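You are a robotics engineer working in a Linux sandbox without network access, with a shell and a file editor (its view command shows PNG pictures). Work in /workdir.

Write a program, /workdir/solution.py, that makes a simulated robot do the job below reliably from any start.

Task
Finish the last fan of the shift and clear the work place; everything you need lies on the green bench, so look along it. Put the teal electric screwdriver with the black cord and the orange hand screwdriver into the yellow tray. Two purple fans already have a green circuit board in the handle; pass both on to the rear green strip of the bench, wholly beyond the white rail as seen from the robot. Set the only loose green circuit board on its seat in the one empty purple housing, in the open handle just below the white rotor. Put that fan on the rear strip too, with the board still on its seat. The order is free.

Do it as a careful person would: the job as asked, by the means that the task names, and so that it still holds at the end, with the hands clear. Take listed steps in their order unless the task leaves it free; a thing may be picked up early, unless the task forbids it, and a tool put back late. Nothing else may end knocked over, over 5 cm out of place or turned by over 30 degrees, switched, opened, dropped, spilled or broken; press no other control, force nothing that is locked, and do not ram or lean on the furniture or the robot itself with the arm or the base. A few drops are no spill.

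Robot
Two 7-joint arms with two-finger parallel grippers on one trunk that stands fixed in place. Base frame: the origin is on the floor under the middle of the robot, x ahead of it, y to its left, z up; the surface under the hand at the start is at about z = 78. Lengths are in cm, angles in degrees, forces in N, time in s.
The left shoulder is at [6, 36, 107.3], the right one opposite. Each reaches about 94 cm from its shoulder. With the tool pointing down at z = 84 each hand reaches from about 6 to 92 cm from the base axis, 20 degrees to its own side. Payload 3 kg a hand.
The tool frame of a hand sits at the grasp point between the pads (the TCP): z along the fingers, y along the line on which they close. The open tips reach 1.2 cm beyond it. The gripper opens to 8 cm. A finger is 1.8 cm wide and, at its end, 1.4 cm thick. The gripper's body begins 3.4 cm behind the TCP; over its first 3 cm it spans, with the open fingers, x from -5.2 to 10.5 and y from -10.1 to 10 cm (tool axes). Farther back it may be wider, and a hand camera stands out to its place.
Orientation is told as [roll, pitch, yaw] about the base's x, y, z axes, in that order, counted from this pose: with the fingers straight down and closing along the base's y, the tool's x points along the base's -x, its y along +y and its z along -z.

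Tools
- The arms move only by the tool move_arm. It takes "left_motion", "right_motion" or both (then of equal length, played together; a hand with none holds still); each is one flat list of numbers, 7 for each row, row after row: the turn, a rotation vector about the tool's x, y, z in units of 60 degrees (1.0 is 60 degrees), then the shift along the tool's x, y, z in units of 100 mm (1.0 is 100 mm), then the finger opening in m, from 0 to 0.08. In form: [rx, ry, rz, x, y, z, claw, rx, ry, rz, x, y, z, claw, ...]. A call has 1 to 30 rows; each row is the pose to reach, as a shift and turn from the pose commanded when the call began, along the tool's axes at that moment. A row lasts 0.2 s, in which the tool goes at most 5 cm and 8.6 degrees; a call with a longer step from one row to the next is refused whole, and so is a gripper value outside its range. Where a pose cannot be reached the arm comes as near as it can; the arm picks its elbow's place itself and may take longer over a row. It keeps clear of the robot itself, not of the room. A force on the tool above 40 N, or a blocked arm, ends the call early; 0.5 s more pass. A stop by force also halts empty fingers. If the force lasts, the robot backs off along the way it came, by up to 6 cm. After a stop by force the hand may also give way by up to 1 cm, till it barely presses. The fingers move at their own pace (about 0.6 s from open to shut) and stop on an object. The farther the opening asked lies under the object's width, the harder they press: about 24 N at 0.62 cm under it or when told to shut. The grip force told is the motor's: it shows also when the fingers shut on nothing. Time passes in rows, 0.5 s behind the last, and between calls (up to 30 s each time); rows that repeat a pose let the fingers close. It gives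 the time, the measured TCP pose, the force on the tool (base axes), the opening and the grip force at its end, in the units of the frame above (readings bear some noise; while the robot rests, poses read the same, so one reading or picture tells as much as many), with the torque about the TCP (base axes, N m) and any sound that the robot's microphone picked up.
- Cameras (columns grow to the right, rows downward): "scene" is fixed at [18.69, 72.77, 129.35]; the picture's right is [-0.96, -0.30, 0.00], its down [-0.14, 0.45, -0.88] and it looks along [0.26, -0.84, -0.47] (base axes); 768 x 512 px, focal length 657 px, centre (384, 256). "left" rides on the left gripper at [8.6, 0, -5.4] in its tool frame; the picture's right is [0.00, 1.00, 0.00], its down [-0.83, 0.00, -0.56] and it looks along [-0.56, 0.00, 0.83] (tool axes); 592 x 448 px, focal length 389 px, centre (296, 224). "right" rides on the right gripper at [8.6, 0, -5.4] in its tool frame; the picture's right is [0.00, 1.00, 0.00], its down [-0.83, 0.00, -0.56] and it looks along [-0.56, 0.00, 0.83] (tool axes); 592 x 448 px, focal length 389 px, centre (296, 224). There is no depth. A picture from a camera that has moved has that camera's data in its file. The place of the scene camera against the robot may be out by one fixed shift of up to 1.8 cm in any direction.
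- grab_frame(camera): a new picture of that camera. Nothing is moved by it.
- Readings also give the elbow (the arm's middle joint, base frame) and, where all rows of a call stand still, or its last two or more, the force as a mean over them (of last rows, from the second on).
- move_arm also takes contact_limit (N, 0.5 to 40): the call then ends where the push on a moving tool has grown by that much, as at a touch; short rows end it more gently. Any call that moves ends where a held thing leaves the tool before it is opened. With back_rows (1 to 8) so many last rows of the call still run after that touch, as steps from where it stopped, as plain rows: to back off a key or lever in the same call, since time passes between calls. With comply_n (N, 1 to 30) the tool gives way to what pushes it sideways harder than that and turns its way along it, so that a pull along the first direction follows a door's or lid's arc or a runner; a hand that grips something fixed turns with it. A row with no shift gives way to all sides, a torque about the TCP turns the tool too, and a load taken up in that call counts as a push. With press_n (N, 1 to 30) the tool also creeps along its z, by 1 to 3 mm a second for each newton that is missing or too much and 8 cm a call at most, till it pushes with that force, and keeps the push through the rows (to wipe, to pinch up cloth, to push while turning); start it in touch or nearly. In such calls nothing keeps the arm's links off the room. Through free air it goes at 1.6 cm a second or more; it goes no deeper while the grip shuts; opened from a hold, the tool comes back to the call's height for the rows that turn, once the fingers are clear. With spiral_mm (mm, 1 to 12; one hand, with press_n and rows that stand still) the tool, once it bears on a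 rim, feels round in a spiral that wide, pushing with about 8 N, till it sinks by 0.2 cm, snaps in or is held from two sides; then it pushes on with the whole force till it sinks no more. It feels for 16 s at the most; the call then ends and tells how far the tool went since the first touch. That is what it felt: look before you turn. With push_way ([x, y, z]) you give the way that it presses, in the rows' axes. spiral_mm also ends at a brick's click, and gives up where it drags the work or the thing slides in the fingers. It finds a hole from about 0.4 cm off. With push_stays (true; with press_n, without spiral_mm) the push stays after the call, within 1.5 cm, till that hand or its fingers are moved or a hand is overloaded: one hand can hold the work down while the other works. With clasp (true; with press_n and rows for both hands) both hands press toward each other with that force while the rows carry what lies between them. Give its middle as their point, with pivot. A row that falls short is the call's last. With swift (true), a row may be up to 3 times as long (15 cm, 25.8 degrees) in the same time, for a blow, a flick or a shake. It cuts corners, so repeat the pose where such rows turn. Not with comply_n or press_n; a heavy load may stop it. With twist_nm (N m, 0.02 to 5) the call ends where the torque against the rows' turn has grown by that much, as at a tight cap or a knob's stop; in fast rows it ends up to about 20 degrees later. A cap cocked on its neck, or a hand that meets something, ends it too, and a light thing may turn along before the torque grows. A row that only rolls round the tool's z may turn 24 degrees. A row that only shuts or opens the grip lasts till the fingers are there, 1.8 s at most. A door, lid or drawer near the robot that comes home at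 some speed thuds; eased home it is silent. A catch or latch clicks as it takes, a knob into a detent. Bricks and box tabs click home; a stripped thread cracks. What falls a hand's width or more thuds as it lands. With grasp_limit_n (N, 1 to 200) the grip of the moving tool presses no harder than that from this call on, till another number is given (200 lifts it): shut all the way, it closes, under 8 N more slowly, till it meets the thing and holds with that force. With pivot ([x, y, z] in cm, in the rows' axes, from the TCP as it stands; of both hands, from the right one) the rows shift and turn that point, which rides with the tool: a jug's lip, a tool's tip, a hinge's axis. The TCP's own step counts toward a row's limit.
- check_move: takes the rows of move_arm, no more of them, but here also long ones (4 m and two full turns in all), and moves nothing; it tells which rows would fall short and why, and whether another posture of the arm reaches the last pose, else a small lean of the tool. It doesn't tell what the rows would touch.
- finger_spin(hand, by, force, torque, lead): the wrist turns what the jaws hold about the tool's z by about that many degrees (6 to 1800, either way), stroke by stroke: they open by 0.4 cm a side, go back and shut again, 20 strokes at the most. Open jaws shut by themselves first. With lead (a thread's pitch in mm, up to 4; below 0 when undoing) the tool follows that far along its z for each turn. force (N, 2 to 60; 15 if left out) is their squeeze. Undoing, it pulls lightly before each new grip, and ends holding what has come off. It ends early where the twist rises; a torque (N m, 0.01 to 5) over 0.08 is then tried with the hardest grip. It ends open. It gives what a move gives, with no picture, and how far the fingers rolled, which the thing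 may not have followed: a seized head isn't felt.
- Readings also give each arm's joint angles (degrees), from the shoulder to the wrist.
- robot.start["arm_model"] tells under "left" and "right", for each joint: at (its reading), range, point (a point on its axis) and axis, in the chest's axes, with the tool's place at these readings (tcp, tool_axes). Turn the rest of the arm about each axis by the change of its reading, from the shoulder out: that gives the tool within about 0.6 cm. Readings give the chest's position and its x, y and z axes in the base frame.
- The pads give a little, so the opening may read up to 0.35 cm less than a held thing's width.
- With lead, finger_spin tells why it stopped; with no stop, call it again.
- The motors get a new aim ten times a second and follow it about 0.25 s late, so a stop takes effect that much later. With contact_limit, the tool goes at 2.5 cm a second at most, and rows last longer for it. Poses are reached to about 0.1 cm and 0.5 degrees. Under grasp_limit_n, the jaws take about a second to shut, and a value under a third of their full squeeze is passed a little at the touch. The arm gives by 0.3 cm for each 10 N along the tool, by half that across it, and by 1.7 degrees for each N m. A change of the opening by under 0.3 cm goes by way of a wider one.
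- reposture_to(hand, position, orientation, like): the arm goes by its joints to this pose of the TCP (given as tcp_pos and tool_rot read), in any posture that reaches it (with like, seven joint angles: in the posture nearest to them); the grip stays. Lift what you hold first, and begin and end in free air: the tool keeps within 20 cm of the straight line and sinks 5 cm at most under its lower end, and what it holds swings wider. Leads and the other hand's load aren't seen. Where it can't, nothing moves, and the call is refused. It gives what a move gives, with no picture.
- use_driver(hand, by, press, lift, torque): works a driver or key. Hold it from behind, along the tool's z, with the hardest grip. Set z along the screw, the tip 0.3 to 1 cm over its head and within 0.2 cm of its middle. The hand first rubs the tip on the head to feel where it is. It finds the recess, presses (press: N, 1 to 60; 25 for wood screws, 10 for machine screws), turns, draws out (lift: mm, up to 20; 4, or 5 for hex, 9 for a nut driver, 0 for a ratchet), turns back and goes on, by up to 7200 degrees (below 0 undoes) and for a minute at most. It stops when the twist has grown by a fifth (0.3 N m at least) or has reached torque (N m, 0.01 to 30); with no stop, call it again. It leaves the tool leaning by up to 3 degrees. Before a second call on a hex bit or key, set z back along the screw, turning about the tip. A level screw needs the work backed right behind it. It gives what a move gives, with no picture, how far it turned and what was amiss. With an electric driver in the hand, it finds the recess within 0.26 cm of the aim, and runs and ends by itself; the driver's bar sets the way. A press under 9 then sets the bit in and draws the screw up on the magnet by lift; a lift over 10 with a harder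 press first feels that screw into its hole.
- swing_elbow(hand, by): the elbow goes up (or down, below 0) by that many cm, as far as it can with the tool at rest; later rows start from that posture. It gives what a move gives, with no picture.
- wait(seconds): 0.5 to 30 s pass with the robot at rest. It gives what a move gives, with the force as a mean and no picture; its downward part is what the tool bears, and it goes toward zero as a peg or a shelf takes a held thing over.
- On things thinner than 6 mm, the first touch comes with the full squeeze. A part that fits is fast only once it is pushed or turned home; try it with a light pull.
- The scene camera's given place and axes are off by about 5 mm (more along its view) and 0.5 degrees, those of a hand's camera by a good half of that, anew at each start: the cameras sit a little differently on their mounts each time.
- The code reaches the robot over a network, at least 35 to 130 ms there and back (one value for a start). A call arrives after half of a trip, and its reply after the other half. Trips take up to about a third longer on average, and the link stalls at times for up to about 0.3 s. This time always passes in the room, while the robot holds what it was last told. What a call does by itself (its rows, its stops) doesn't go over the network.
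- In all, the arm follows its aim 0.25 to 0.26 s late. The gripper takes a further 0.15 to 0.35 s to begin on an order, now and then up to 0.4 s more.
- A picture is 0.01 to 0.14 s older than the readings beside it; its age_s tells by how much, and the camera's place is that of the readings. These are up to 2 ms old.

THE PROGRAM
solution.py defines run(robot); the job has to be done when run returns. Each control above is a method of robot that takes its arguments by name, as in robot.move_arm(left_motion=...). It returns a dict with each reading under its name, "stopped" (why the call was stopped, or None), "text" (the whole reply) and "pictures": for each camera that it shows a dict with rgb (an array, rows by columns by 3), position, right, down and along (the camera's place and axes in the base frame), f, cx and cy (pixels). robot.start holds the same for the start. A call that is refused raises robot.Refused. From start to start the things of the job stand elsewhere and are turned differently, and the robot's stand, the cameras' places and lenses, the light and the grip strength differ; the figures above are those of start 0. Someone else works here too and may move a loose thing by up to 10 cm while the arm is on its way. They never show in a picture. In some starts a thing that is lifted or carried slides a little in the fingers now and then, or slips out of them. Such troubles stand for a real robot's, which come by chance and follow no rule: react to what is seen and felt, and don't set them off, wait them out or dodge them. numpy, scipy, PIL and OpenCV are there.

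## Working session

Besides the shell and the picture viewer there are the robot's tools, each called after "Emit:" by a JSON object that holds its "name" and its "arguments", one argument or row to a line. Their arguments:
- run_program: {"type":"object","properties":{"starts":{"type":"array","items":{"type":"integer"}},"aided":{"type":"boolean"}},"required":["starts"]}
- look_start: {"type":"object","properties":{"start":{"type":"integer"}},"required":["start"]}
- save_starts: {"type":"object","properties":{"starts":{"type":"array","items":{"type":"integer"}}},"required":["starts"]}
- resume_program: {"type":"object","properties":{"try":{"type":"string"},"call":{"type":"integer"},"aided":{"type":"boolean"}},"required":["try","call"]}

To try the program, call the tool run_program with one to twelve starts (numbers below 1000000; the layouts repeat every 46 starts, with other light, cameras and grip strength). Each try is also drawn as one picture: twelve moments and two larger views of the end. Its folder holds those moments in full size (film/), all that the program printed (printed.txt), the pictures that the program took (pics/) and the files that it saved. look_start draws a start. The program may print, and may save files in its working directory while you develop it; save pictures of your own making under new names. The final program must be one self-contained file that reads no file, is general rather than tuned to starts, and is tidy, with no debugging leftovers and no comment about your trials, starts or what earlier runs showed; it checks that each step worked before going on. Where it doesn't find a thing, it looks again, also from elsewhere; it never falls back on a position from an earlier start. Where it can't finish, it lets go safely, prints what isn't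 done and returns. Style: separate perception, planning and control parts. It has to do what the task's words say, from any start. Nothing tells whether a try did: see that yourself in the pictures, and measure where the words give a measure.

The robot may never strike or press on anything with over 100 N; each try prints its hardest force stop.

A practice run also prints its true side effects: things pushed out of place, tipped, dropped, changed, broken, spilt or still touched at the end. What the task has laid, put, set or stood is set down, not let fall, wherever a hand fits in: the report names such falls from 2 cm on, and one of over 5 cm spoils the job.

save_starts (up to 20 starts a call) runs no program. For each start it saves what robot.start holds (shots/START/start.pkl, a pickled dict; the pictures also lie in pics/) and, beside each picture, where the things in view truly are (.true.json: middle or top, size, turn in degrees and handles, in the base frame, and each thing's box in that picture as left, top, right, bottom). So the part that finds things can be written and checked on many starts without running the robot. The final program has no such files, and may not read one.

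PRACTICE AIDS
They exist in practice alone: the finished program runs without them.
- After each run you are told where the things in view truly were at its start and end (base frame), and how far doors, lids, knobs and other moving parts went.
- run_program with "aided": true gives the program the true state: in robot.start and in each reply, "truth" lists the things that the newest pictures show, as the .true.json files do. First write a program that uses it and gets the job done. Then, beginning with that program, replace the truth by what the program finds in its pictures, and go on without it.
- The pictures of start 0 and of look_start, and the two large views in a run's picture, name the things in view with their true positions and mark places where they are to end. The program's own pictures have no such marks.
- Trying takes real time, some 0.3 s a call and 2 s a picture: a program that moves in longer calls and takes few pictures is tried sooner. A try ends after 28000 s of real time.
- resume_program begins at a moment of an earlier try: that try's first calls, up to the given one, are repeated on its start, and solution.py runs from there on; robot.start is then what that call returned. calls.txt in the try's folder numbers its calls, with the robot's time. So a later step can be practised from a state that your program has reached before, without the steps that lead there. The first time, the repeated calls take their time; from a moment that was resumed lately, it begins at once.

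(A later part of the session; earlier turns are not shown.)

```bash
cd /workdir && cat src/c3_bench.py
```

```text
def refine(model, views, place):
    """A match brought to its edges."""
    fit = max((snap_outline(model.edges, views, [place.raised(level).turned(turn) for turn in (-3, 0, 3)], model.grain)
               for level in model.levels), key=lambda fit: fit.support)
    for start in (place, fit.pose.at_height(BENCH_Z)):
        if model is FAN and fit.support < 0.8:
            leaning = fit_leaning_fan(views, start)
            fit = leaning if leaning.support > fit.support + 0.1 else fit
    return fit


def fit_leaning_fan(views, place):
    """The full pose of a fan that may stand half on the rail."""
    pivot = pose(0.0, -1.0, 3.6)
    places = [(place @ pivot).raised(lift) @ pose(0, 0, 0, *angles) @ pivot.inverse()
              for lift in (0.0, 0.7, 1.4) for angles in product((-2.5, 0.0, 2.5), (-7, 0, 7), range(-12, 13, 3))]
    return snap_outline(FAN.edges, views, places, 1.3, FREE, tries=8)


def fit_leaning_driver(model, views, place):
    """The full pose of a screwdriver that may lie on the edge of something, from views of both sides."""
    _, place = max((climb(model, views, place.raised(lift).values, ROUND) for lift in (0.0, 1.5, 3.0)), key=lambda match: match[0])
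    return snap_outline(model.edges, views, [place], 0.5, ROUND)


def mount_from_fingers(picture, tool):
    """A camera's correction, from where it sees its own open fingers, and the support for it."""
    view = View(picture, tool, WIDE_OPEN, np.zeros(6))
    view.clear = view.mask([])
    fit = fit_outline(finger_edges(WIDE_OPEN), [view], tool @ NEAR_FACE, np.zeros(6), (0.6, 0.4, 0.25, 0.12, 0.07, 0.05), True)
    return view.mount, fit.support


def mount_from_fan(views, fan):
    """Correct the camera that took these views, from all sides of a fan; gives the fan's fit."""
    points = np.vstack([edge.points for edge in FAN_SHELL])[::4]
    pixels = [view.project(snap_outline(FAN_SHELL, [view], [fan], 0.8, LEVEL).pose.world(points)) for view in views]

    def misses(state):
        world = pose(*state[:2], fan.pos[2], state[2]).world(points)
        return np.r_[np.ravel([view.project(world, state[3:]) for view in views] - np.array(pixels)), 2.0 * state[3:] / MOUNT_LEEWAY]

    state = least_squares(misses, np.r_[fan.pos[:2], fan.yaw, views[0].mount]).x
    views[0].mount[:] = state[3:]
    return fit_outline(FAN_SHELL, views, pose(*state[:2], fan.pos[2], state[2]), FLAT, (0.12, 0.07, 0.05), True)


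def find_rail(views):
    places = np.array([(x, 0, BENCH_Z, yaw, 0, 0) for x in np.arange(30.0, 95.0, RAIL.grain) for yaw in np.arange(-10.0, 10.1, 1.0)])
    scores = agreement(RAIL, views, places)
    if scores.max() < RAIL.pass_mark:
        return None
    return fit_outline(RAIL.edges, views, pose(*places[scores.argmax()]), FLAT, (0.8, 0.4)).pose


def emptiness(view, fan):
    """How much more a fan's seat looks bare than covered by a board."""
    return (fit_outline(EMPTY_SEAT, [view], fan, FLAT, (0.1, 0.05)).support
            - snap_outline(BOARD.edges, [view], [fan @ SEAT], 0.3).support)


def fit_tilted_board(views, place):
    """The board's full pose, from views of several sides."""
    starts = [replace(place, pitch=place.pitch + pitch, roll=place.roll + roll)
              for pitch, roll in ((0, 0), (-12, 0), (12, 0), (-8, 8), (-8, -8))]
    return max((fit_outline(BOARD.edges, views, start, FREE) for start in starts), key=lambda fit: fit.support)


def board_on_fan(view, fan):
    """Where the board lies on a fan, or None."""
    places = [fan.pose @ SEAT]
    for place in search(replace(BOARD, pass_mark=0.0), [view], lambda spots: gaps(spots, fan.discs).min(axis=1) < 0.0,
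                        level=fan.pose.pos[2] + 2.9):
        places += [replace(place, pitch=pitch) for pitch in (0.0, 20.0)]
    fit = max((snap_outline(BOARD.edges, [view], [place], 0.4, FREE) for place in places), key=lambda fit: fit.support)
    return fit.pose if fit.support > 0.58 else None


def board_in_hand(view, hold):
    """The hand's true pose in the frame of the board that it holds, or None; hold is what that pose last was."""
    expected = view.tool @ hold.inverse()
    best = fit_outline(HELD_BOARD, [view], expected, FREE, (0.15, 0.1, 0.07, 0.05))
    for pitch, radius, handicap in ((0.0, 0.2, 0.02), *((pitch, 0.5, 0.1) for pitch in (10.0, -10.0, 22.0, -22.0))):
        if best.support < 0.78:
            fit = snap_outline(HELD_BOARD, [view], [expected @ pose(0, 0, 0, pitch=pitch)], radius, FREE)
            best = fit if fit.support > best.support + handicap else best
    return best.pose.inverse() @ view.tool if best.support > 0.57 else None


def fan_under_hand(view, fan):
    """A fan's pose as seen past the held board, or None; a touch on its handle tips it a little."""
    fits = (snap_outline(FAN_ASLANT, [view], [fan.turned(turn) for turn in np.arange(-most, most + 0.1, 2.5)], radius, LEVEL)
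            for most, radius in ((5.0, 0.8), (25.0, 1.5)))
    for level in fits:
        tipped = fit_outline(FAN_ASLANT, [view], level.pose, FREE)
        fit = tipped if tipped.support > level.support + 0.04 else level
        if fit.support > 0.6:
            return fit.pose
    return None


def lead_crosses(view, points):
    return view.sample("red", view.project(points)).max() > 0.5


def is_near(place, goal, within, degrees):
    return distance(place, goal) < within and turn_between(place, goal) < degrees


def is_seated(board, gap=0.14):
    """Whether a board, given in its fan's frame, lies on the seat or at most a gap above it."""
    off = board.pos - SEAT.pos
    return np.linalg.norm(off[:2]) < 0.25 and off[2] < gap and board.tilt < 4.0 and abs(board.yaw) < 6.0


def is_over_seat(board):
    """Whether a board, given in its fan's frame, lies over the seat, if only on a lead."""
    off = board.pos - SEAT.pos
    return np.linalg.norm(off[:2]) < 0.4 and off[2] < 0.55 and board.tilt < 10.0


@dataclass(eq=False)
class Thing:
    """Something on the bench; its pose is None until it has been seen."""
    model: Model
    pose: Pose = None

    @property
    def discs(self):
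        return self.discs_at(self.pose)

    def discs_at(self, place):
        """The discs (x, y, radius, top) that would cover it there."""
        outline = np.array(self.model.outline)
        tops = place.world(outline[:, [0, 1, 3]])
        return np.c_[tops[:, :2], outline[:, 2], tops[:, 2]]

    def middle_at(self, place):
        discs = self.discs_at(place)
        low, high = discs.min(axis=0), discs.max(axis=0)
        return np.r_[(low[:2] + high[:2]) / 2, 0.4 * place.pos[2] + 0.6 * high[3]]

    @contextmanager
    def supposed_at(self, place):
        actual, self.pose = self.pose, place
        try:
            yield
        finally:
            self.pose = actual

    def still_in(self, view):
        fit = fit_outline(self.model.edges, [view], self.pose)
        return fit.support > 0.6 * self.model.least_support and distance(fit.pose, self.pose) < 0.6


class Bench:
    """What is known of the work place."""
    CELLS = np.stack(np.meshgrid(np.arange(10.0, 110.0), np.arange(-90.0, 90.0), BENCH_Z, indexing="ij"), axis=-1)[:, :, 0]

    def __init__(self):
        self.tray, self.screw_box, self.board = Thing(TRAY), Thing(SCREW_BOX), Thing(BOARD)
        self.drivers, self.fans = [Thing(MANUAL), Thing(ELECTRIC)], [Thing(FAN) for _ in range(3)]
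        self.large = [self.tray, self.screw_box, *self.fans, *self.drivers]
        self.rail = self.open_fan = None
        self.green = np.zeros(self.CELLS.shape[:2], bool)
        self.top, self.free_space = np.zeros(self.green.shape), np.zeros(self.green.shape)

    def is_on_fan(self, thing):
        return thing is self.board and thing.pose.pos[2] > BENCH_Z + 2.0

    def obstacles(self, *but):
        things = [thing for thing in (*self.large, self.board) if thing.pose is not None and thing not in but and not self.is_on_fan(thing)]
        return np.vstack([np.empty((0, 4)), *(thing.discs for thing in things)])

    def map_values(self, chart, points):
        return ndimage.map_coordinates(chart, (points[:, :2] - self.CELLS[0, 0, :2]).T, order=1)

    def room(self, points):
        """How far these points are from the bench's edge and from large things of no known kind."""
        return self.map_values(self.free_space, points)

    def read(self, views):
        """Take what is still unknown from views of the whole bench."""
        self.rail = self.rail or find_rail(views)
        for view in views:
            self.green |= view.shows(self.CELLS) & (view.sample("bench", view.project(self.CELLS)) > 0.5)
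        cells = cv2.findNonZero(cv2.medianBlur(self.green.astype(np.uint8), 5))
        if cells is not None:
            cv2.fillConvexPoly(self.top, cv2.convexHull(cells), 1.0)
        for thing in self.large:
            if thing.pose is None:
                thing.pose = next(iter(self.candidates(thing, views)), None)
        if self.rail and self.tray.pose and self.rail.local(self.tray.pose.pos)[0] > 0.0:
            self.rail = self.rail.turned(180.0)
        covered = gaps(self.CELLS, self.obstacles()).min(axis=-1, initial=np.inf) < 1.5
        self.free_space = ndimage.distance_transform_edt(ndimage.median_filter(self.green | covered, 9))
        if self.board.pose is None:
            self.board.pose = next(iter(self.candidates(self.board, views)), None)

    def matches(self, thing, views, allowed, count, margin=0.0):
        """The likeliest poses of a thing on the bench or, for a screwdriver, on top of something."""
        return (search(thing.model, views, allowed, count, BENCH_Z, margin)
                or (search(thing.model, views, allowed, count, BENCH_Z + 2.0, margin) if thing in self.drivers else []))

    def candidates(self, thing, views):
        """The likeliest poses of a thing, apart from where others lie."""
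        others = self.obstacles(thing, self.board, self.tray if thing in self.drivers else None)

        def allowed(spots):
            beside_others = gaps(spots, others).min(axis=1, initial=np.inf) > 0.0
            return beside_others & (self.room(spots) > 1.0 if thing is self.board else self.map_values(self.top, spots) > 0.9)

        return self.matches(thing, views, allowed, 3, thing.model.far_margin)

    def fit_near(self, thing, view, guess):
        """A thing's fit in a close look, or None if it does not lie about where it was guessed to."""
        region = np.vstack([thing.discs_at(guess)[:, :3], np.r_[guess.world(thing.model.anchor.points[0])[:2], 2.0]])
        places = self.matches(thing, [view], lambda spots: gaps(spots, region).min(axis=1) < 1.0, 1)
        return refine(thing.model, [view], places[0]) if places else None

    def may_lean(self, thing, place):
        """Whether a thing that seems to be at this place may lie partly on something else."""
        discs = thing.discs_at(place)
        return (place.pos[2] > BENCH_Z + 1.0 or self.touches_rail(discs)
                or (gaps(discs, self.obstacles(thing)) - discs[:, 2:3]).min(initial=np.inf) < -0.8)

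    def past_rail(self, discs):
        """How far each disc lies beyond the rail, on the rear strip."""
        return self.rail.local(discs[:, :3])[:, 0] - discs[:, 2] - RAIL_HALF_WIDTH

    def off_rail(self, discs):
        """How far each disc lies from the rail, on whichever side."""
        return np.abs(self.rail.local(discs[:, :3])[:, 0]) - discs[:, 2] - RAIL_HALF_WIDTH

    def touches_rail(self, discs):
        return bool(self.off_rail(discs).min() < 0.0)

    def in_tray(self, discs):
        return bool((np.abs(self.tray.pose.local(discs[:, :3])[:, :2]) < TRAY_INSIDE).all())
```

```bash
cd /workdir && cat src/d_plan.py src/d2_plan.py
```

```text
# ----------------------------------------------------------------------------------------------
# Planning
# ----------------------------------------------------------------------------------------------

class Kinematics:
    """One arm's reach, with its elbow up."""
    MARGINS = np.array([10.0, 10.0, 10.0, 6.0, 10.0, 10.0, 10.0])
    LEAST_ELBOW_BEND = 45.0
    WRIST = np.array([0.0, 0.0, 28.0])
    SHOULDER_RADIUS = 20.0

    def __init__(self, start, side):
        model = start["arm_model"][side]
        chest, axes = np.array(start["chest position"], float), np.array(start["chest axes"], float)
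        self.side, self.sense = side, 1.0 if side == "right" else -1.0
        self.zero = np.array(model["at"], float)
        self.limits = np.array(model["range"], float)
        self.points = np.array(model["point"]) @ axes + chest
        self.axes = np.array(model["axis"]) @ axes
        self.tcp = np.array(model["tcp"]) @ axes + chest
        self.tool_axes = (np.array(model["tool_axes"]) @ axes).T
        self.shoulder, self.other_shoulder = self.points[0], self.points[0] * [1.0, -1.0, 1.0]

    def chain(self, joints):
        """A point on each joint's axis, the axes, and the tool's place and axes."""
        turns = Rotation.from_rotvec(self.axes * (joints - self.zero)[:, None], degrees=True).as_matrix()
        rot, shift, points, axes = np.eye(3), np.zeros(3), [], []
        for point, axis, turn in zip(self.points, self.axes, turns):
            points.append(rot @ point + shift)
            axes.append(rot @ axis)
            shift = shift + rot @ (point - turn @ point)
            rot = rot @ turn
        return np.array(points), np.array(axes), rot @ self.tcp + shift, rot @ self.tool_axes

    def is_wound(self, joints, tool):
        """Whether the shoulder has turned over, or the elbow has sunk far under its planned place."""
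        planned = self.inverse(tool)
        return planned is not None and (abs(joints[2]) > 65.0 or self.chain(planned)[0][3, 2] - self.chain(joints)[0][3, 2] > 7.0)

    def azimuth(self, pos):
        return np.degrees(np.arctan2(pos[1] - self.shoulder[1], pos[0] - self.shoulder[0]))

    def unwound(self, tool):
        """The same pose, with its yaw counted the way round that the last joint can go."""
        middle = self.azimuth(tool.pos) - self.sense * self.limits[6].mean()
        return replace(tool, yaw=middle + wrap(tool.yaw - middle))

    def inverse(self, tool):
        azimuth, axes = self.azimuth(tool.pos), tool.tool_axes
        last = self.sense * (azimuth - self.unwound(tool).yaw)
        joints = np.array([self.sense * azimuth, 10.0, 0.0, 115.0, 0.0, 75.0, last])
        for _ in range(25):
            points, hinges, tcp, rot = self.chain(joints)
            error = np.r_[(tool.pos - tcp) / 30.0, Rotation.from_matrix(axes @ rot.T).as_rotvec()]
            if np.linalg.norm(error) < 2e-3:
                return joints
            jacobian = np.vstack([np.cross(hinges, tcp - points).T / 30.0, hinges.T])
            jacobian[:, 2] = 0.0
            step = jacobian.T @ np.linalg.solve(jacobian @ jacobian.T + 1e-3 * np.eye(6), error)
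            joints = joints + np.degrees(step) * min(1.0, 0.4 / np.abs(step).max())
        return None

    def slack(self, *tools):
        """The least room, in degrees, that any joint has left at these poses; below 0 if out of reach."""
        least = np.inf
        for tool in tools:
            joints = self.inverse(tool)
            if joints is None or np.linalg.norm(tool.world(self.WRIST)[:2] - self.other_shoulder[:2]) < self.SHOULDER_RADIUS:
                return -90.0
            room = np.minimum(joints - self.limits[:, 0], self.limits[:, 1] - joints) - self.MARGINS
            least = min(least, room.min(), joints[3] - self.LEAST_ELBOW_BEND)
            if least < 0:
                break
        return least

    def swing(self, start, goal, step, turn):
        """Poses from start to goal along which the joints turn evenly, and never sink below both ends."""
        first, last = self.inverse(start), self.inverse(goal)
        if first is None or last is None:
            return straight(start, goal, step, turn)
        floor, count = min(start.pos[2], goal.pos[2]), 1
        while True:
            places = [self.chain(first + (last - first) * k / count)[2:] for k in range(1, count)]
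            poses = [Pose.of([*tcp[:2], max(tcp[2], floor)], axes @ TOOL_DOWN) for tcp, axes in places] + [goal]
            longest = max(max(distance(a, b) / step, turn_between(a, b) / turn) for a, b in zip([start] + poses, poses))
            longest = max(longest, abs(last[6] - first[6]) / count / 90.0)
            if longest <= 1.0:
                return poses
            count = int(count * longest) + 1


def straight(start, goal, step, turn):
    """Evenly spaced poses on the straight line from start to goal."""
    change = Rotation.from_matrix(start.rot.T @ goal.rot).as_rotvec()
    count = int(max(distance(start, goal) / step, turn_between(start, goal) / turn)) + 1
    return [Pose.of(start.pos + (goal.pos - start.pos) * k / count, start.rot @ Rotation.from_rotvec(change * k / count).as_matrix())
            for k in range(1, count + 1)]


def viewpoint(target, span, yaw, slant=0.0):
    """The tool pose whose camera looks at a point, slant degrees off the vertical."""
    tool = pose(0, 0, 0, yaw, CAMERA_LEAN - slant)
    return tool.shifted(np.asarray(target) - tool.tool_axes @ (CAMERA_OFFSET + CAMERA_AXIS * span))


def lift_needed(underside, tool, obstacles, beside, above):
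    """How far the tool must rise till each point is that far beside or above every obstacle."""
    points = tool.world(underside[:, :3])
    over = gaps(points, obstacles) - underside[:, 3:] < beside
    return float(np.max((obstacles[:, 3] + above - points[:, 2:])[over], initial=0.0))


def board_by_corner(x, y, z, pitch, roll):
    """The board's pose in the fan's frame, told by its lower corner beside the USB socket."""
    return pose(x, y, z, 0.0, pitch, roll) @ pose(-1.61, 1.42, 0.1)


def way(*steps):
    return [board_by_corner(*step) for step in steps]


# Two leads arch over the seat. The board dives between them, slides under one, and sidesteps the other.
WAY_IN = way((0.2, -2.0, 5.5, 30, 8), (0.2, -2.0, 3.8, 30, 8))
OVER_FAN = replace(WAY_IN[0], pitch=0.0, roll=0.0)
UNDER_LEAD = way((0.2, -2.0, 3.3, 30, 8), (0.75, -2.0, 3.13, 25, 8), (1.5, -2.05, 3.12, 20, 8))
PAST_LEAD = way((1.45, -2.1, 3.45, 18, 0), (1.45, -2.6, 3.5, 17, 0), (1.5, -2.6, 3.78, 12, 0), (2.15, -2.6, 3.78, 11, 0),
                (2.15, -2.6, 3.78, -4, 0))
OVER_WALL, OVER_SEAT = way((1.83, -2.12, 3.78, -5, 0), (1.83, -2.12, 3.55, 0, 0))
# From over the seat, its corner dips between the ribs and feels for one of them; then it is laid flat.
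DIPPED, *WAY_DOWN = way((1.83, -2.08, 3.12, 3, 8), (1.86, -2.29, 3.12, 3, 8), (1.86, -2.28, 3.13, 2, 0), (1.83, -2.18, 3.13, 2, 0))


@dataclass(frozen=True)
class Transfer:
    side: str
    grip: Grip
    goal: Pose


class Planner:
    """Chooses hands, grips, places and paths."""
    RAIL_MARGIN = 3.0

    def __init__(self, reaches, bench):
        self.reaches, self.bench = reaches, bench
        self.failures = Counter()
        self.missed = {side: [] for side in reaches}

    def forget_failures(self, thing):
        self.failures = Counter({key: count for key, count in self.failures.items() if key[0] is not thing})

    def can_stand(self, side, tool, gap, obstacles, slack=0.0):
        return (lift_needed(hand_underside(gap), tool, obstacles, 0.3, 0.3) == 0.0
                and all(distance(tool, missed) > 4.0 or turn_between(tool, missed) > 25.0 for missed in self.missed[side])
                and self.reaches[side].slack(tool, tool.at_height(max(tool.pos[2], TRAVEL_Z))) > slack)

    def viewpoint(self, sides, target, span, yaw, slant):
        """The hand and pose that come nearest to the view asked for."""
        obstacles = self.bench.obstacles()
        for more_slant, slack in ((0.0, 8.0), (0.0, 0.0), (15.0, 0.0), (30.0, 0.0)):
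            for side in sides:
                for turn in (0, 20, -20, 40, -40, 60, -60, 90, -90, 120, -120, 150, -150, 180):
                    tool = viewpoint(target, span, yaw + turn, slant + more_slant)
                    if self.can_stand(side, tool.raised(-1.0), WIDE_OPEN, obstacles, slack):
                        return side, tool
        return None, None

    def holds(self, thing, grips, slack=0.0):
        """The hands and grips that can take a thing from where it lies, be that on the open fan."""
        obstacles = self.bench.obstacles(thing, self.bench.open_fan if self.bench.is_on_fan(thing) else None)
        return [(side, grip) for side in self.reaches for grip in grips
                if self.can_stand(side, thing.pose @ grip.pose, grip.opening, obstacles, slack)]

    def carry_path(self, side, thing, grip, start, end, bow=0.0, slack=-3.0):
        """Tool poses from above start to above end, bowed to one side, each no higher than it has to be; None if out of reach."""
        reach = self.reaches[side]
        start, end = reach.unwound(replace(start, pitch=end.pitch, roll=end.roll)), reach.unwound(end)
        count = int(max(np.hypot(distance(start, end), np.pi * bow) / 1.9, abs(end.yaw - start.yaw) / 4.0)) + 2
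        low, aside = min(start.pos[2], end.pos[2]), np.cross(UP, end.pos - start.pos)
        bows = np.outer(np.sin(np.linspace(0.0, np.pi, count)), aside * bow / max(np.linalg.norm(aside), 1e-6))
        path = [pose(*values).shifted(shift).at_height(low) for values, shift in zip(np.linspace(start.values, end.values, count), bows)]
        load = np.c_[grip.pose.local(thing.model.underside[:, :3]), thing.model.underside[:, 3]]
        underside = np.vstack([hand_underside(grip.width), load])
        whole_bench = [0.0, 0.0, np.inf, BENCH_Z + thing.model.carry_height - 0.6]
        obstacles = np.vstack([self.bench.obstacles(thing), whole_bench])
        lifts = ndimage.maximum_filter1d([lift_needed(underside, tool, obstacles, 0.6, 0.6) for tool in path], 5)
        path = [tool.raised(lift) for tool, lift in zip(path, lifts)]
        return path if reach.slack(*path[::4]) > slack else None

    def safest_path(self, side, thing, grip, start, end):
        """The carry path that passes over other things least, and stays well on the bench; None if out of reach."""
        def risk(path):
            centres = np.array([(tool @ grip.pose.inverse()).pos for tool in path])
            room = self.bench.room(centres)
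            near_edge = np.sum(room < min(room[0], room[-1], 8.0) - 1.0)
            lifted = np.sum(centres[:, 2] > BENCH_Z + thing.model.rest.pos[2] + thing.model.carry_height + 0.7)
            return 0.15 * len(path) + lifted + 2.0 * near_edge

        paths = [self.carry_path(side, thing, grip, start, end, bow, 3.0 if bow else -8.0)
                 for bow in (0.0, -6.0, 6.0, -12.0, 12.0, -19.0, 19.0)]
        return min(filter(None, paths), key=risk, default=None)

    def transfer(self, thing, grips, goals, is_useful=lambda goal: True, slack=0.0):
        """The shortest, lowest way to bring a thing to a useful goal; None if there is none."""
        def effort(goal):
            return 0.1 * distance(start, goal) + 0.02 * abs(wrap(goal.yaw - start.yaw))

        def toil(side, grip, goal):
            path = self.carry_path(side, thing, grip, start @ grip.pose, goal @ grip.pose)
            if path is None:
                return np.inf
            lift = np.array([tool.pos[2] for tool in path]) - (goal @ grip.pose).pos[2]
            return (lift.max() + lift.mean() + 0.02 * abs(path[-1].yaw - path[0].yaw)
                    + grip.pose.pos[2] + 5.0 * self.failures[thing, side, grip])

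        start, obstacles = thing.pose, self.bench.obstacles(thing)
        holds = [(side, grip) for side, grip in self.holds(thing, grips, slack) if self.failures[thing, side, grip] < 2]
        best, least = None, np.inf
        for goal in sorted(goals, key=effort) if holds else ():
            if effort(goal) + 2.0 * thing.model.carry_height + grips[0].pose.pos[2] > least:
                break
            fitting = [(side, grip) for side, grip in holds if self.can_stand(side, goal @ grip.pose, grip.opening, obstacles, slack)]
            if fitting and (best or is_useful(goal)):
                costs = {hold: effort(goal) + toil(*hold, goal) for hold in fitting}
                if min(costs.values()) < least and is_useful(goal):
                    best, least = Transfer(*min(costs, key=costs.get), goal), min(costs.values())
        return best

    def relocation(self, thing, serves=lambda: True):
        """A transfer to a bare place at which serves() holds."""
        @cache
        def is_useful(spot):
            with thing.supposed_at(spot):
                return serves()

        spots = self.work_spots(thing)
        return next(filter(None, (self.transfer(thing, grips, spots, is_useful) for grips in thing.model.grips)), None)

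    def vacant(self, thing, spots, margin):
        """Those spots at which the thing keeps a margin from all others."""
        obstacles = self.bench.obstacles(thing)
        return [spot for spot, discs in zip(spots, map(thing.discs_at, spots))
                if (gaps(discs, obstacles) - discs[:, 2:3]).min(initial=np.inf) > margin]

    def bare(self, thing, spots, margin):
        """Those spots at which the thing lies on bare bench, with a margin from all others."""
        return self.vacant(thing, [spot for spot, discs in zip(spots, map(thing.discs_at, spots))
                                   if (self.bench.room(discs) - discs[:, 2]).min() > 0.6 * margin], margin)

    def tray_layouts(self):
        """The layouts in which the cord leads towards the rail; first the one that turns its screwdriver least."""
        tray, electric = self.bench.tray.pose, self.bench.drivers[1].pose
        layouts = [{model: tray.turned(turn) @ spot for model, spot in layout.items()} for layout in TRAY_LAYOUTS for turn in (0, 180)]
        return sorted((layout for layout in layouts if layout[ELECTRIC].rot[:, 0] @ self.bench.rail.rot[:, 0] < 0.0),
                      key=lambda layout: turn_between(layout[ELECTRIC], electric or tray))

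    def tray_spots(self, driver):
        """A screwdriver's place in the tray or, should the other one be in the way, places near it."""
        spots = [layout[driver.model] for layout in self.tray_layouts()]
        nearby = [spot @ pose(x, y, 0.0, turn) for spot in spots for x in (-0.7, 0.0, 0.7) for y in range(-3, 4) for turn in range(-12, 13, 4)]
        return self.vacant(driver, spots, 0.8)[:1] or self.vacant(driver, nearby, 0.3)

    def rear_spots(self, fan):
        spots = [self.bench.rail @ pose(0.0, y, 0.0, yaw) for y in np.arange(-50.0, 50.0, 2.0) for yaw in np.arange(0.0, 360.0, 30.0)]
        spots = [spot.shifted(self.bench.rail.rot[:, 0] * (self.RAIL_MARGIN - self.bench.past_rail(fan.discs_at(spot)).min()))
                 for spot in spots]
        return self.bare(fan, spots, 2.5)

    def work_spots(self, thing):
        """Bare places off the rail."""
        steps = np.arange(-45.0, 45.1, 3.0)
        points = np.array([(x, y) for x in steps for y in steps]) + thing.pose.pos[:2]
        spots = [pose(x, y, BENCH_Z, thing.pose.yaw + turn) @ thing.model.rest
                 for x, y in points[self.bench.room(points) > 1.0] for turn in (0, 30, -30, 75, -75, 180)]
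        return self.bare(thing, [spot for spot in spots if self.bench.off_rail(thing.discs_at(spot)).min() > 2.0], 1.5)

    def delivery(self, thing, goals):
        """A transfer to one of the goals or, if that is too far for the grips at hand, to a place where the best grip serves."""
        best, second, third, *_ = thing.model.grips
        near = [goal for goal in goals if distance(goal, thing.pose) < 8.0]
        return goals and (self.transfer(thing, best, goals) or self.transfer(thing, second, goals) or self.transfer(thing, third, near)
                          or self.relocation(thing, lambda: self.transfer(thing, best, goals, slack=3.0)))

    def seating_sides(self, slack=0.0):
        """The hands that can take the board and seat it in the open fan, as both lie."""
        board, fan, grip = self.bench.board, self.bench.open_fan, SOCKET_GRIPS[0]
        if self.bench.touches_rail(fan.discs[:1]):
            return []
        obstacles = self.bench.obstacles(board, fan)
        tools = [fan.pose @ step @ grip.pose for step in (OVER_FAN, WAY_IN[0], UNDER_LEAD[0], PAST_LEAD[-2], DIPPED, WAY_DOWN[-1])]
        return [side for side, _ in self.holds(board, [grip], slack)
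                if all(self.can_stand(side, tool, grip.opening, obstacles, slack) for tool in tools)
                and self.carry_path(side, board, grip, board.pose @ grip.pose, tools[0])]

    def seating_aid(self):
        """The thing to move, and its transfer, so that one hand can then seat the board, or the board be moved."""
        board, fan = self.bench.board, self.bench.open_fan
        with fan.supposed_at(None):
            board_lies_well = self.holds(board, SOCKET_GRIPS[:1], 3.0)
        if board_lies_well:
            return fan, self.relocation(fan, lambda: self.seating_sides(3.0))
        if self.holds(board, BOARD.grips[0]):
            return board, self.relocation(board, lambda: self.holds(board, SOCKET_GRIPS[:1], 5.0))
        return fan, self.relocation(fan, lambda: self.holds(board, BOARD.grips[0], 3.0))
```

```bash
cd /workdir && cat src/e_control.py
```

```text
# ----------------------------------------------------------------------------------------------
# Control
# ----------------------------------------------------------------------------------------------

class Trouble(Exception):
    """A step did not go as planned."""


class Slipped(Trouble):
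    """The held thing left the fingers."""


class Touched(Trouble):
    """The hand met something."""


class FellShort(Trouble):
    """The arm's posture kept it from a pose."""


class Arm:
    """Moves one hand, and keeps track of where it was told to be (aim) and where it is (tool)."""
    ROWS_A_CALL = 20
    TOUCH = 5.0
    FREE_Z = BENCH_Z + 24.0

    def __init__(self, robot, side):
        self.robot, self.side = robot, side
        self.kinematics = Kinematics(robot.start, side)
        self.mount, self.mount_support = np.zeros(6), 0.0
        self.opening, self.held_width = WIDE_OPEN, 0.0
        self.discrepancies = []
        self.read(robot.start)
        self.aim = self.tool

    def read(self, reply):
        roll, pitch, yaw = reply[f"{self.side}_tool_rot"]
        self.tool = pose(*reply[f"{self.side}_tcp_pos"], yaw, pitch, roll)
        self.width = reply[f"{self.side}_gripper_width"]
        self.force = float(np.linalg.norm(reply[f"{self.side}_wrist_force"]))
        self.joints = np.array(reply[f"{self.side}_joint angles"], float)
        return reply

    def order(self, control, **arguments):
        try:
            return self.read(control(**arguments))["stopped"] or ""
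        except self.robot.Refused as refusal:
            raise Trouble(f"a move was refused: {refusal}") from refusal

    def picture(self):
        """A new view; until the camera is well calibrated, its sight of the open fingers serves for that too."""
        picture = self.robot.grab_frame(camera=self.side)["pictures"][self.side]
        tool = self.tool_at(picture)
        if self.mount_support < 0.92 and self.width > WIDE_OPEN - 0.05:
            mount, support = mount_from_fingers(picture, tool)
            if support > self.mount_support:
                self.mount[:], self.mount_support = mount, support
        return View(picture, tool, self.width, self.mount)

    def tool_at(self, picture):
        """Halfway between the last reading and what the picture tells, once their steady difference is taken out."""
        self.discrepancies.append(picture["position"] - self.tool.pos - self.tool.tool_axes @ CAMERA_OFFSET)
        return self.tool.shifted((self.discrepancies[-1] - np.median(self.discrepancies, axis=0)) / 2.0)

    def play(self, poses, **limits):
        """Run through poses that lie one row apart."""
        for first in range(0, len(poses), self.ROWS_A_CALL):
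            part, axes, rows = poses[first:first + self.ROWS_A_CALL], self.aim.tool_axes, []
            for tool in part:
                turn = Rotation.from_matrix(axes.T @ tool.tool_axes).as_rotvec(degrees=True)
                rows += [*(turn / 60.0), *((tool.pos - self.aim.pos) @ axes / 10.0), self.opening / 100.0]
            stopped = self.order(self.robot.move_arm, **{f"{self.side}_motion": [float(v) for v in rows]}, **limits)
            arrived = not stopped and distance(self.tool, part[-1]) < 1.0 and turn_between(self.tool, part[-1]) < 5.0
            self.aim = part[-1] if arrived else self.tool
            if "left the tool" in stopped or self.width < 0.5 * self.held_width - 0.05:
                self.held_width = 0.0
                raise Slipped("the held thing left the fingers")
            if stopped:
                raise Touched(stopped)
            if not arrived:
                raise FellShort(f"the {self.side} arm fell short")

    def move(self, *goals, step=4.0, turn=7.5, **limits):
        """Go through the goals in straight lines."""
        poses = [self.aim]
        for goal in goals:
            poses += straight(poses[-1], goal, step, turn)
        self.play(poses[1:], **limits)

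    def swing(self, goal, step=4.0, turn=7.5):
        """Rise over all things, swing over to above the goal, and sink to it."""
        start, end = (tool.at_height(max(tool.pos[2], TRAVEL_Z)) for tool in (self.aim, goal))
        self.play(straight(self.aim, start, step, turn) + self.kinematics.swing(start, end, step, turn)
                  + straight(end, goal, step, turn))

    def travel(self, goal):
        """Bring the empty hand to a pose, with the arm in about the posture that the plans count on."""
        with suppress(FellShort):
            self.swing(goal)
            if not self.kinematics.is_wound(self.joints, goal):
                return
        with suppress(Trouble):
            self.unwind(goal.at_height(max(goal.pos[2], self.FREE_Z)))
        self.swing(goal)

    def unwind(self, goal):
        """Rise into free air and go to a pose by the joints, in the posture that the plans count on."""
        joints = self.kinematics.inverse(goal)
        if joints is not None:
            with suppress(FellShort):
                self.move(self.aim.at_height(max(self.aim.pos[2], self.FREE_Z)))
            self.order(self.robot.reposture_to, hand=self.side, position=goal.pos.tolist(),
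                       orientation=[float(goal.roll), float(goal.pitch), float(goal.yaw)], like=joints.tolist())
            self.aim = self.tool

    def settle(self, goal, within=0.06, tries=3):
        """Take out what is left between the measured pose and the goal."""
        for _ in range(tries):
            if distance(self.tool, goal) < within and turn_between(self.tool, goal) < 10.0 * within:
                return
            if self.force > self.TOUCH:
                raise Touched("the hand bears on something")
            turned = goal.rot @ self.tool.rot.T @ self.aim.rot
            self.play([Pose.of(self.aim.pos + goal.pos - self.tool.pos, turned)] * 2)

    def fingers(self, opening, force=200):
        """Open or shut the fingers and wait till they stand."""
        self.opening = opening
        for _ in range(4):
            before = self.width
            self.play([self.aim] * 4, grasp_limit_n=force)
            if min(abs(self.width - opening), abs(self.width - before)) < 0.1:
                return

    def take(self, tool, grip):
        """Sink from above onto a grip and shut the fingers."""
        self.move(tool.backed(0.45), contact_limit=self.TOUCH)
        self.settle(tool.backed(0.45))
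        self.move(tool, step=0.15)
        self.settle(tool)
        self.fingers(0.0, grip.force)
        if not 0.72 * grip.width < self.width < min(1.28 * grip.width, grip.width + 0.45):
            raise Trouble(f"the fingers met {self.width:.1f} cm instead of {grip.width:.1f} cm")
        self.held_width = self.width

    def carry(self, path):
        """Lift the load and take it along a path, gently enough to stop should it sag and catch on something."""
        self.move(path[0], step=1.0, turn=4.5)
        self.move(*path[1:], step=2.0, turn=4.5, contact_limit=2.0 * self.TOUCH)

    def set_down(self, tool, leeway):
        """Sink till the held thing rests, let go and rise clear of it; it may rest leeway cm higher than planned."""
        with suppress(Touched):
            self.move(tool, contact_limit=self.TOUCH)
        if self.tool.pos[2] - tool.pos[2] > leeway:
            raise Touched("the held thing met something on its way down")
        self.release()

    def release(self, by=RELEASE):
        self.held_width = 0.0
        self.fingers(min(WIDE_OPEN, self.width + by))
        self.move(self.aim.backed(3.0), step=0.5)
```

```bash
cd /workdir && cat src/f_job.py
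```

```text
# ----------------------------------------------------------------------------------------------
# The job
# ----------------------------------------------------------------------------------------------

class Unseen(Trouble):
    """A picture does not show what it should."""


class Impasse(Trouble):
    """A chore cannot go on as things lie."""


class Job:
    """Each chore looks first, does the next thing that is missing, and is done only when a look shows it."""
    ROUNDS, TRIES, SEATINGS = 4, 7, 3
    HOVER = 5.0
    # Tool poses of the left hand from which the bench is surveyed; the right hand mirrors them.
    TOURS = (((40, 44, 116, 0, 20), (40, 13, 116, 0, 20), (62, 25, 112, 0, 0)),
             ((50, 52, 112, 15, 30), (34, 28, 110, 0, 25), (50, 4, 110, -15, 30), (70, 12, 110, -15, 10)))
    PARKED = (42, 58, 112, 0, 0)

    def __init__(self, robot):
        self.arms = {side: Arm(robot, side) for side in ("right", "left")}
        self.bench = Bench()
        self.planner = Planner({side: arm.kinematics for side, arm in self.arms.items()}, self.bench)
        self.busy = self.arms["right"]
        self.load = self.hold = None
        self.finely_calibrated = set()
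        self.seatings, self.board_in_place = 0, False
        self.done = {}

    @staticmethod
    def mirrored(side, station):
        sense = 1 if side == "left" else -1
        return pose(*np.multiply(station, (1, sense, 1, sense, 1)))

    def park(self):
        self.busy.opening = WIDE_OPEN
        self.busy.travel(self.mirrored(self.busy.side, self.PARKED))

    def use(self, side):
        """One hand works at a time, with the other out of its way."""
        if side != self.busy.side:
            self.park()
            self.busy = self.arms[side]
        return self.busy

    def tour(self, stations):
        views = []
        for side in sorted(self.arms, key=lambda side: side != self.busy.side):
            arm = self.use(side)
            arm.opening = WIDE_OPEN
            for station in stations:
                with suppress(FellShort):
                    arm.travel(self.mirrored(side, station))
                views.append(arm.picture())
        return views

    def look(self, target, span, yaw, slant=0.0, side=None):
        sides = [side] if side else sorted(self.arms, key=lambda side: side != self.busy.side)
        for _ in range(3):
            side, tool = self.planner.viewpoint(sides, target, span, yaw, slant)
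            if side is None:
                break
            arm = self.use(side)
            arm.opening = WIDE_OPEN
            try:
                arm.travel(tool)
                return arm.picture()
            except FellShort:
                self.planner.missed[side].append(tool)
        raise Impasse("no camera gets a view of it")

    def guesses(self, thing):
        """Where a thing may lie: where it last was, then what a wider look shows, then what whole tours show."""
        if thing.pose is not None:
            last = thing.pose
            yield last
            yield from self.bench.candidates(thing, [self.look(last.pos, 36.0, self.busy.aim.yaw)])
        for stations in self.TOURS:
            yield from self.bench.candidates(thing, self.tour(stations))

    def find(self, thing, side=None):
        """Look closely at a thing, to know its pose; gives that view."""
        model = thing.model
        for guess in self.guesses(thing):
            yaw = guess.yaw + (90.0 if thing in self.bench.drivers else 0.0)
            yaw += 180.0 * (model is BOARD or abs(wrap(yaw - self.busy.aim.yaw)) > 90.0)
            view = self.look(thing.middle_at(guess), model.span, yaw, side=side)
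            fit = self.bench.fit_near(thing, view, guess)
            if fit and thing in self.bench.drivers and self.bench.may_lean(thing, fit.pose):
                slanted = [self.look(thing.middle_at(fit.pose), model.span, yaw + turn, 25.0) for turn in (0.0, 180.0)]
                fit = fit_leaning_driver(model, [view, *slanted], fit.pose)
            if fit and fit.support > model.least_support:
                thing.pose = fit.pose
                return view
        thing.pose = None
        raise Impasse(f"the {model.name} is nowhere to be seen")

    def survey(self):
        bench, views = self.bench, []
        self.use("left")
        for stations in self.TOURS:
            views += self.tour(stations)
            bench.read(views)
            if bench.rail and all(thing.pose for thing in (*bench.large, bench.board)):
                break
        if bench.rail is None:
            raise Impasse("the white rail is nowhere to be seen")
        scores = [emptiness(self.find(fan), fan.pose) for fan in bench.fans]
        bench.open_fan = bench.fans[int(np.argmax(scores))]
        with suppress(Impasse):
            self.find(bench.board)
        return True

    def pick(self, thing, side, grip):
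        arm, tool = self.use(side), thing.pose @ grip.pose
        arm.opening = grip.opening
        try:
            arm.travel(tool.backed(self.HOVER))
            if not thing.still_in(arm.picture()):
                raise Trouble(f"the {thing.model.name} is no longer where it was")
            arm.take(tool, grip)
        except Trouble:
            self.planner.failures[thing, side, grip] += 1
            raise
        self.load = (thing, grip, tool)
        self.planner.forget_failures(thing)
        return arm

    def carry(self, end, clearance=0.0):
        thing, grip, _ = self.load
        path = self.planner.safest_path(self.busy.side, thing, grip, self.busy.aim, end)
        if path is None:
            raise Trouble(f"the {thing.model.name} cannot be carried there")
        first, *rest = (tool.raised(clearance) for tool in path)
        self.busy.carry([first.at_height(max(first.pos[2], self.busy.aim.pos[2])), *rest])

    def put_down(self, tool, leeway=np.inf):
        thing, grip, _ = self.load
        self.busy.set_down(tool, leeway)
        thing.pose, self.load = tool @ grip.pose.inverse(), None

    def bring(self, thing, transfer):
        if not transfer:
            raise Impasse(f"no hand has a way to move the {thing.model.name}")
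        self.pick(thing, transfer.side, transfer.grip)
        self.carry(transfer.goal @ transfer.grip.pose)
        self.put_down(transfer.goal @ transfer.grip.pose, leeway=1.9)

    def give_back(self):
        """Put the load, which may hang askew by now, back where it came from or, failing that, down where it is."""
        origin = self.load[2]
        try:
            self.carry(origin, clearance=2.0)
        except Slipped:
            raise
        except Trouble:
            origin = self.busy.aim.at_height(origin.pos[2])
        self.put_down(origin)

    def recover(self, trouble):
        """Leave the hand empty, clear and in a good posture."""
        arm = self.busy
        if self.load and not isinstance(trouble, Slipped):
            with suppress(Trouble):
                self.give_back()
        if self.load:
            thing, grip, _ = self.load
            place, self.load = arm.tool @ grip.pose.inverse(), None
            thing.pose = pose(*place.pos[:2], BENCH_Z, place.yaw) @ thing.model.rest
        with suppress(Trouble):
            arm.release()
        if isinstance(trouble, FellShort):
            with suppress(Trouble):
                arm.unwind(self.mirrored(arm.side, self.PARKED))

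    def stow(self, driver, other):
        """A screwdriver is stowed when it lies wholly in the tray, and leaves room there for the other."""
        bench, planner = self.bench, self.planner
        view = self.find(bench.tray)
        self.find(driver)
        for place in bench.candidates(other, [view])[:1]:
            if view.shows(other.discs_at(place)[:, [0, 1, 3]]).all() and not (other.pose and is_near(place, other.pose, 1.5, 10.0)):
                other.pose = place
        if bench.in_tray(driver.discs) and (other.pose is None or bench.in_tray(other.discs) or planner.tray_spots(other)):
            return True
        self.bring(driver, planner.delivery(driver, planner.tray_spots(driver))
                   or (bench.may_lean(driver, driver.pose) and planner.relocation(driver)))
        return False

    def pass_on(self, fan):
        self.find(fan)
        if self.bench.past_rail(fan.discs).min() > 1.3:
            return True
        self.bring(fan, self.planner.delivery(fan, self.planner.rear_spots(fan)))
        return False

    def pass_on_last_fan(self):
        if not self.board_in_place:
            raise Impasse("its board is not seated")
        return self.pass_on(self.bench.open_fan)

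    def calibrate_finely(self, side):
        """Views of the open fan from all sides correct a camera well enough for seating the board."""
        fan, arm = self.bench.open_fan, self.arms[side]
        if side in self.finely_calibrated:
            return
        views = [self.look(fan.pose.world([0.0, -0.5, 3.0]), 16.0, fan.pose.yaw + turn, slant, side)
                 for turn, slant in ((180, 0), (90, 25), (0, 0), (-90, 25))]
        before = arm.mount.copy()
        fit = mount_from_fan(views, fan.pose)
        if fit.support < 0.7:
            arm.mount[:] = before
            raise Trouble("the views of the fan do not agree")
        fan.pose, arm.mount_support = fit.pose, 1.0
        self.finely_calibrated.add(side)

    def board_views(self, side):
        board = self.bench.board.pose
        return [self.look(board.pos, 14.0, board.yaw + turn, 35.0, side) for turn in (130.0, 230.0)]

    def measure_loose_board(self, side):
        board = self.bench.board
        fit = fit_tilted_board([self.find(board, side), *self.board_views(side)], board.pose)
        if fit.support < 0.6:
            raise Trouble("the views of the board do not agree")
        board.pose = fit.pose

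    def look_into_fan(self):
        """A view of the open fan, and where the board lies on it, if it does."""
        board, fan = self.bench.board, self.bench.open_fan
        view = self.find(fan)
        place = board_on_fan(view, fan)
        for turn in (90.0, 180.0, 270.0):
            if place is None and (board.pose is None or gaps(board.pose.pos, fan.discs).min() < 0.5):
                view = self.look(fan.pose.world(SEAT.pos), BOARD.span, fan.pose.yaw + turn)
                place = board_on_fan(view, fan)
        return view, place

    def measure_board_on_fan(self, top_view):
        """The poses of the open fan and of the board on it, from the same views."""
        board, fan = self.bench.board, self.bench.open_fan
        views = [top_view, *(self.look(board.pose.pos, 15.0, fan.pose.yaw + turn, 25.0) for turn in (90.0, 180.0))]
        fan.pose = fit_outline(FAN_SHELL, views, fan.pose, LEVEL).pose
        board.pose = fit_tilted_board([anchored(view, FAN_SHELL, fan.pose) for view in views], board.pose).pose

    def sight(self):
        """With the board held over the fan: measure both anew; gives the view and the board's pose in the fan's frame."""
        fan, view = self.bench.open_fan, self.busy.picture()
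        hold, place = board_in_hand(view, self.hold), fan_under_hand(view, fan.pose)
        if hold is None or place is None:
            raise Unseen("the held board or the fan under it is not where it should be")
        self.hold, fan.pose = hold, pose(*place.pos[:2], max(place.pos[2], BENCH_Z - 0.05), place.yaw)
        return view, place.inverse() @ view.tool @ hold.inverse()

    def guide(self, places, step):
        """Take the held board through places in the fan's frame."""
        for place in places:
            tool = self.bench.open_fan.pose @ place @ self.hold
            self.busy.move(tool, step=step, turn=2.0)
            self.busy.settle(tool, 0.05, 2)

    def follow(self, place, step):
        """Bring the held board to a place, and go after the fan as the leads push it away; gives the last sight."""
        for _ in range(3):
            self.guide([place], step)
            view, board = self.sight()
            if distance(board, place) < 0.18:
                break
        return view, board

    def dive(self):
        """Bring the held board from above the fan to under the motor's lead."""
        for place in WAY_IN:
            self.guide([place], 0.4)
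            self.sight()
        self.load = None
        for lift in (0.0, -0.06, 0.06):
            *way_there, end = (place.raised(lift) for place in UNDER_LEAD)
            self.guide(way_there, 0.25)
            view, board = self.follow(end, 0.25)
            if lead_crosses(view, (self.bench.open_fan.pose @ board).world(BEHIND_SOCKET)):
                return

    def line_up(self):
        """Bring the held board to just over the seat; while it is off to one side, it stays above the wall."""
        for _ in range(8):
            board = self.sight()[1]
            if is_near(board, OVER_SEAT, 0.1, 1.5):
                return
            self.guide([OVER_WALL if board.pos[0] - OVER_SEAT.pos[0] > 0.12 else OVER_SEAT], 0.1)

    def ease_in(self):
        """Go after the seat with the lowered board; tells whether a look shows it between the ribs."""
        board = self.sight()[1]
        for _ in range(2):
            if is_over_seat(board) and not is_seated(board, gap=0.2):
                self.guide(WAY_DOWN[-1:], 0.1)
                board = self.sight()[1]
        return is_seated(board, gap=0.2)

    def lower_onto_seat(self):
        """With the held board under the leads: line it up and lower it, anew if it does not go in."""
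        for attempt in range(4):
            with suppress(Touched, Unseen):
                if attempt:
                    self.guide([OVER_SEAT], 0.1)
                self.line_up()
                self.follow(DIPPED, 0.1)
                self.guide(WAY_DOWN, 0.1)
            with suppress(Touched, Unseen):
                if self.ease_in():
                    return

    def seat_board(self, side, under_lead):
        board, fan, grip = self.bench.board, self.bench.open_fan, SOCKET_GRIPS[0]
        arm, self.hold = self.pick(board, side, grip), grip.pose
        arm.move(arm.aim.raised(0.3 if under_lead else 1.0), step=0.3)
        arm.fingers(0.0, 2.0 * grip.force)
        if under_lead:
            self.load = None
            self.sight()
        else:
            self.carry(fan.pose @ OVER_FAN @ self.hold)
            self.dive()
        self.seatings, self.board_in_place = self.seatings + 1, False
        self.guide([*PAST_LEAD, OVER_WALL], 0.25)
        self.lower_onto_seat()
        arm.release(0.4)

    def fit_board(self):
        board, fan = self.bench.board, self.bench.open_fan
        view, on_fan = self.look_into_fan()
        self.board_in_place = False
        if on_fan:
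            board.pose = on_fan
            self.measure_board_on_fan(view)
            self.board_in_place = is_over_seat(fan.pose.inverse() @ board.pose)
            if is_seated(fan.pose.inverse() @ board.pose):
                return True
            if self.board_in_place and self.seatings >= self.SEATINGS:
                raise Impasse("it lies over its seat, but not flat on it")
        else:
            self.find(board)
        sides = self.planner.seating_sides()
        if not sides:
            self.bring(*self.planner.seating_aid())
            return False
        side = min(sides, key=lambda side: (self.planner.failures[board, side, SOCKET_GRIPS[0]] // 2,
                                            side not in self.finely_calibrated, side != self.busy.side))
        if on_fan and (side != self.busy.side or side not in self.finely_calibrated):
            self.calibrate_finely(side)
            self.use(side)
            return False
        self.calibrate_finely(side)
        if not on_fan:
            self.measure_loose_board(side)
        self.seat_board(side, distance(board.pose, fan.pose @ SEAT) < 1.0 and lead_crosses(view, board.pose.world(UNDER_MOTOR_LEAD)))
        return False

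    def pursue(self, name, chore):
        """Repeat a chore till a look shows it done; tells whether it was done already."""
        self.done[name] = False
        for attempt in range(self.TRIES):
            try:
                if chore():
                    self.done[name] = True
                    return attempt == 0
            except Impasse as impasse:
                print(f"{name}: {impasse}")
                break
            except (Trouble, np.linalg.LinAlgError) as trouble:
                print(f"{name}: {trouble}")
                self.recover(trouble)
        return False

    def chores(self):
        bench = self.bench
        finished = [fan for fan in bench.fans if fan is not bench.open_fan]
        finished.sort(key=lambda fan: -fan.pose.pos[1])
        return {
            "first finished fan onto the rear strip": lambda: self.pass_on(finished[0]),
            "second finished fan onto the rear strip": lambda: self.pass_on(finished[1]),
            "board onto its seat": self.fit_board,
            "last fan onto the rear strip": self.pass_on_last_fan,
            "hand screwdriver into the tray": lambda: self.stow(*bench.drivers),
            "electric screwdriver into the tray": lambda: self.stow(*bench.drivers[::-1]),
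        }

    def work(self):
        """Go round the chores till one whole round finds them all done."""
        self.pursue("survey of the bench, and with it the whole job", self.survey)
        chores = self.chores() if self.bench.open_fan else {}
        for _ in range(self.ROUNDS):
            if all([self.pursue(name, chore) for name, chore in chores.items()]):
                break
        try:
            self.park()
        except Trouble as trouble:
            self.recover(trouble)


def run(robot):
    job = Job(robot)
    job.work()
    left_over = [name for name, done in job.done.items() if not done]
    print("Not done: " + "; ".join(left_over) if left_over else "All done.")
```

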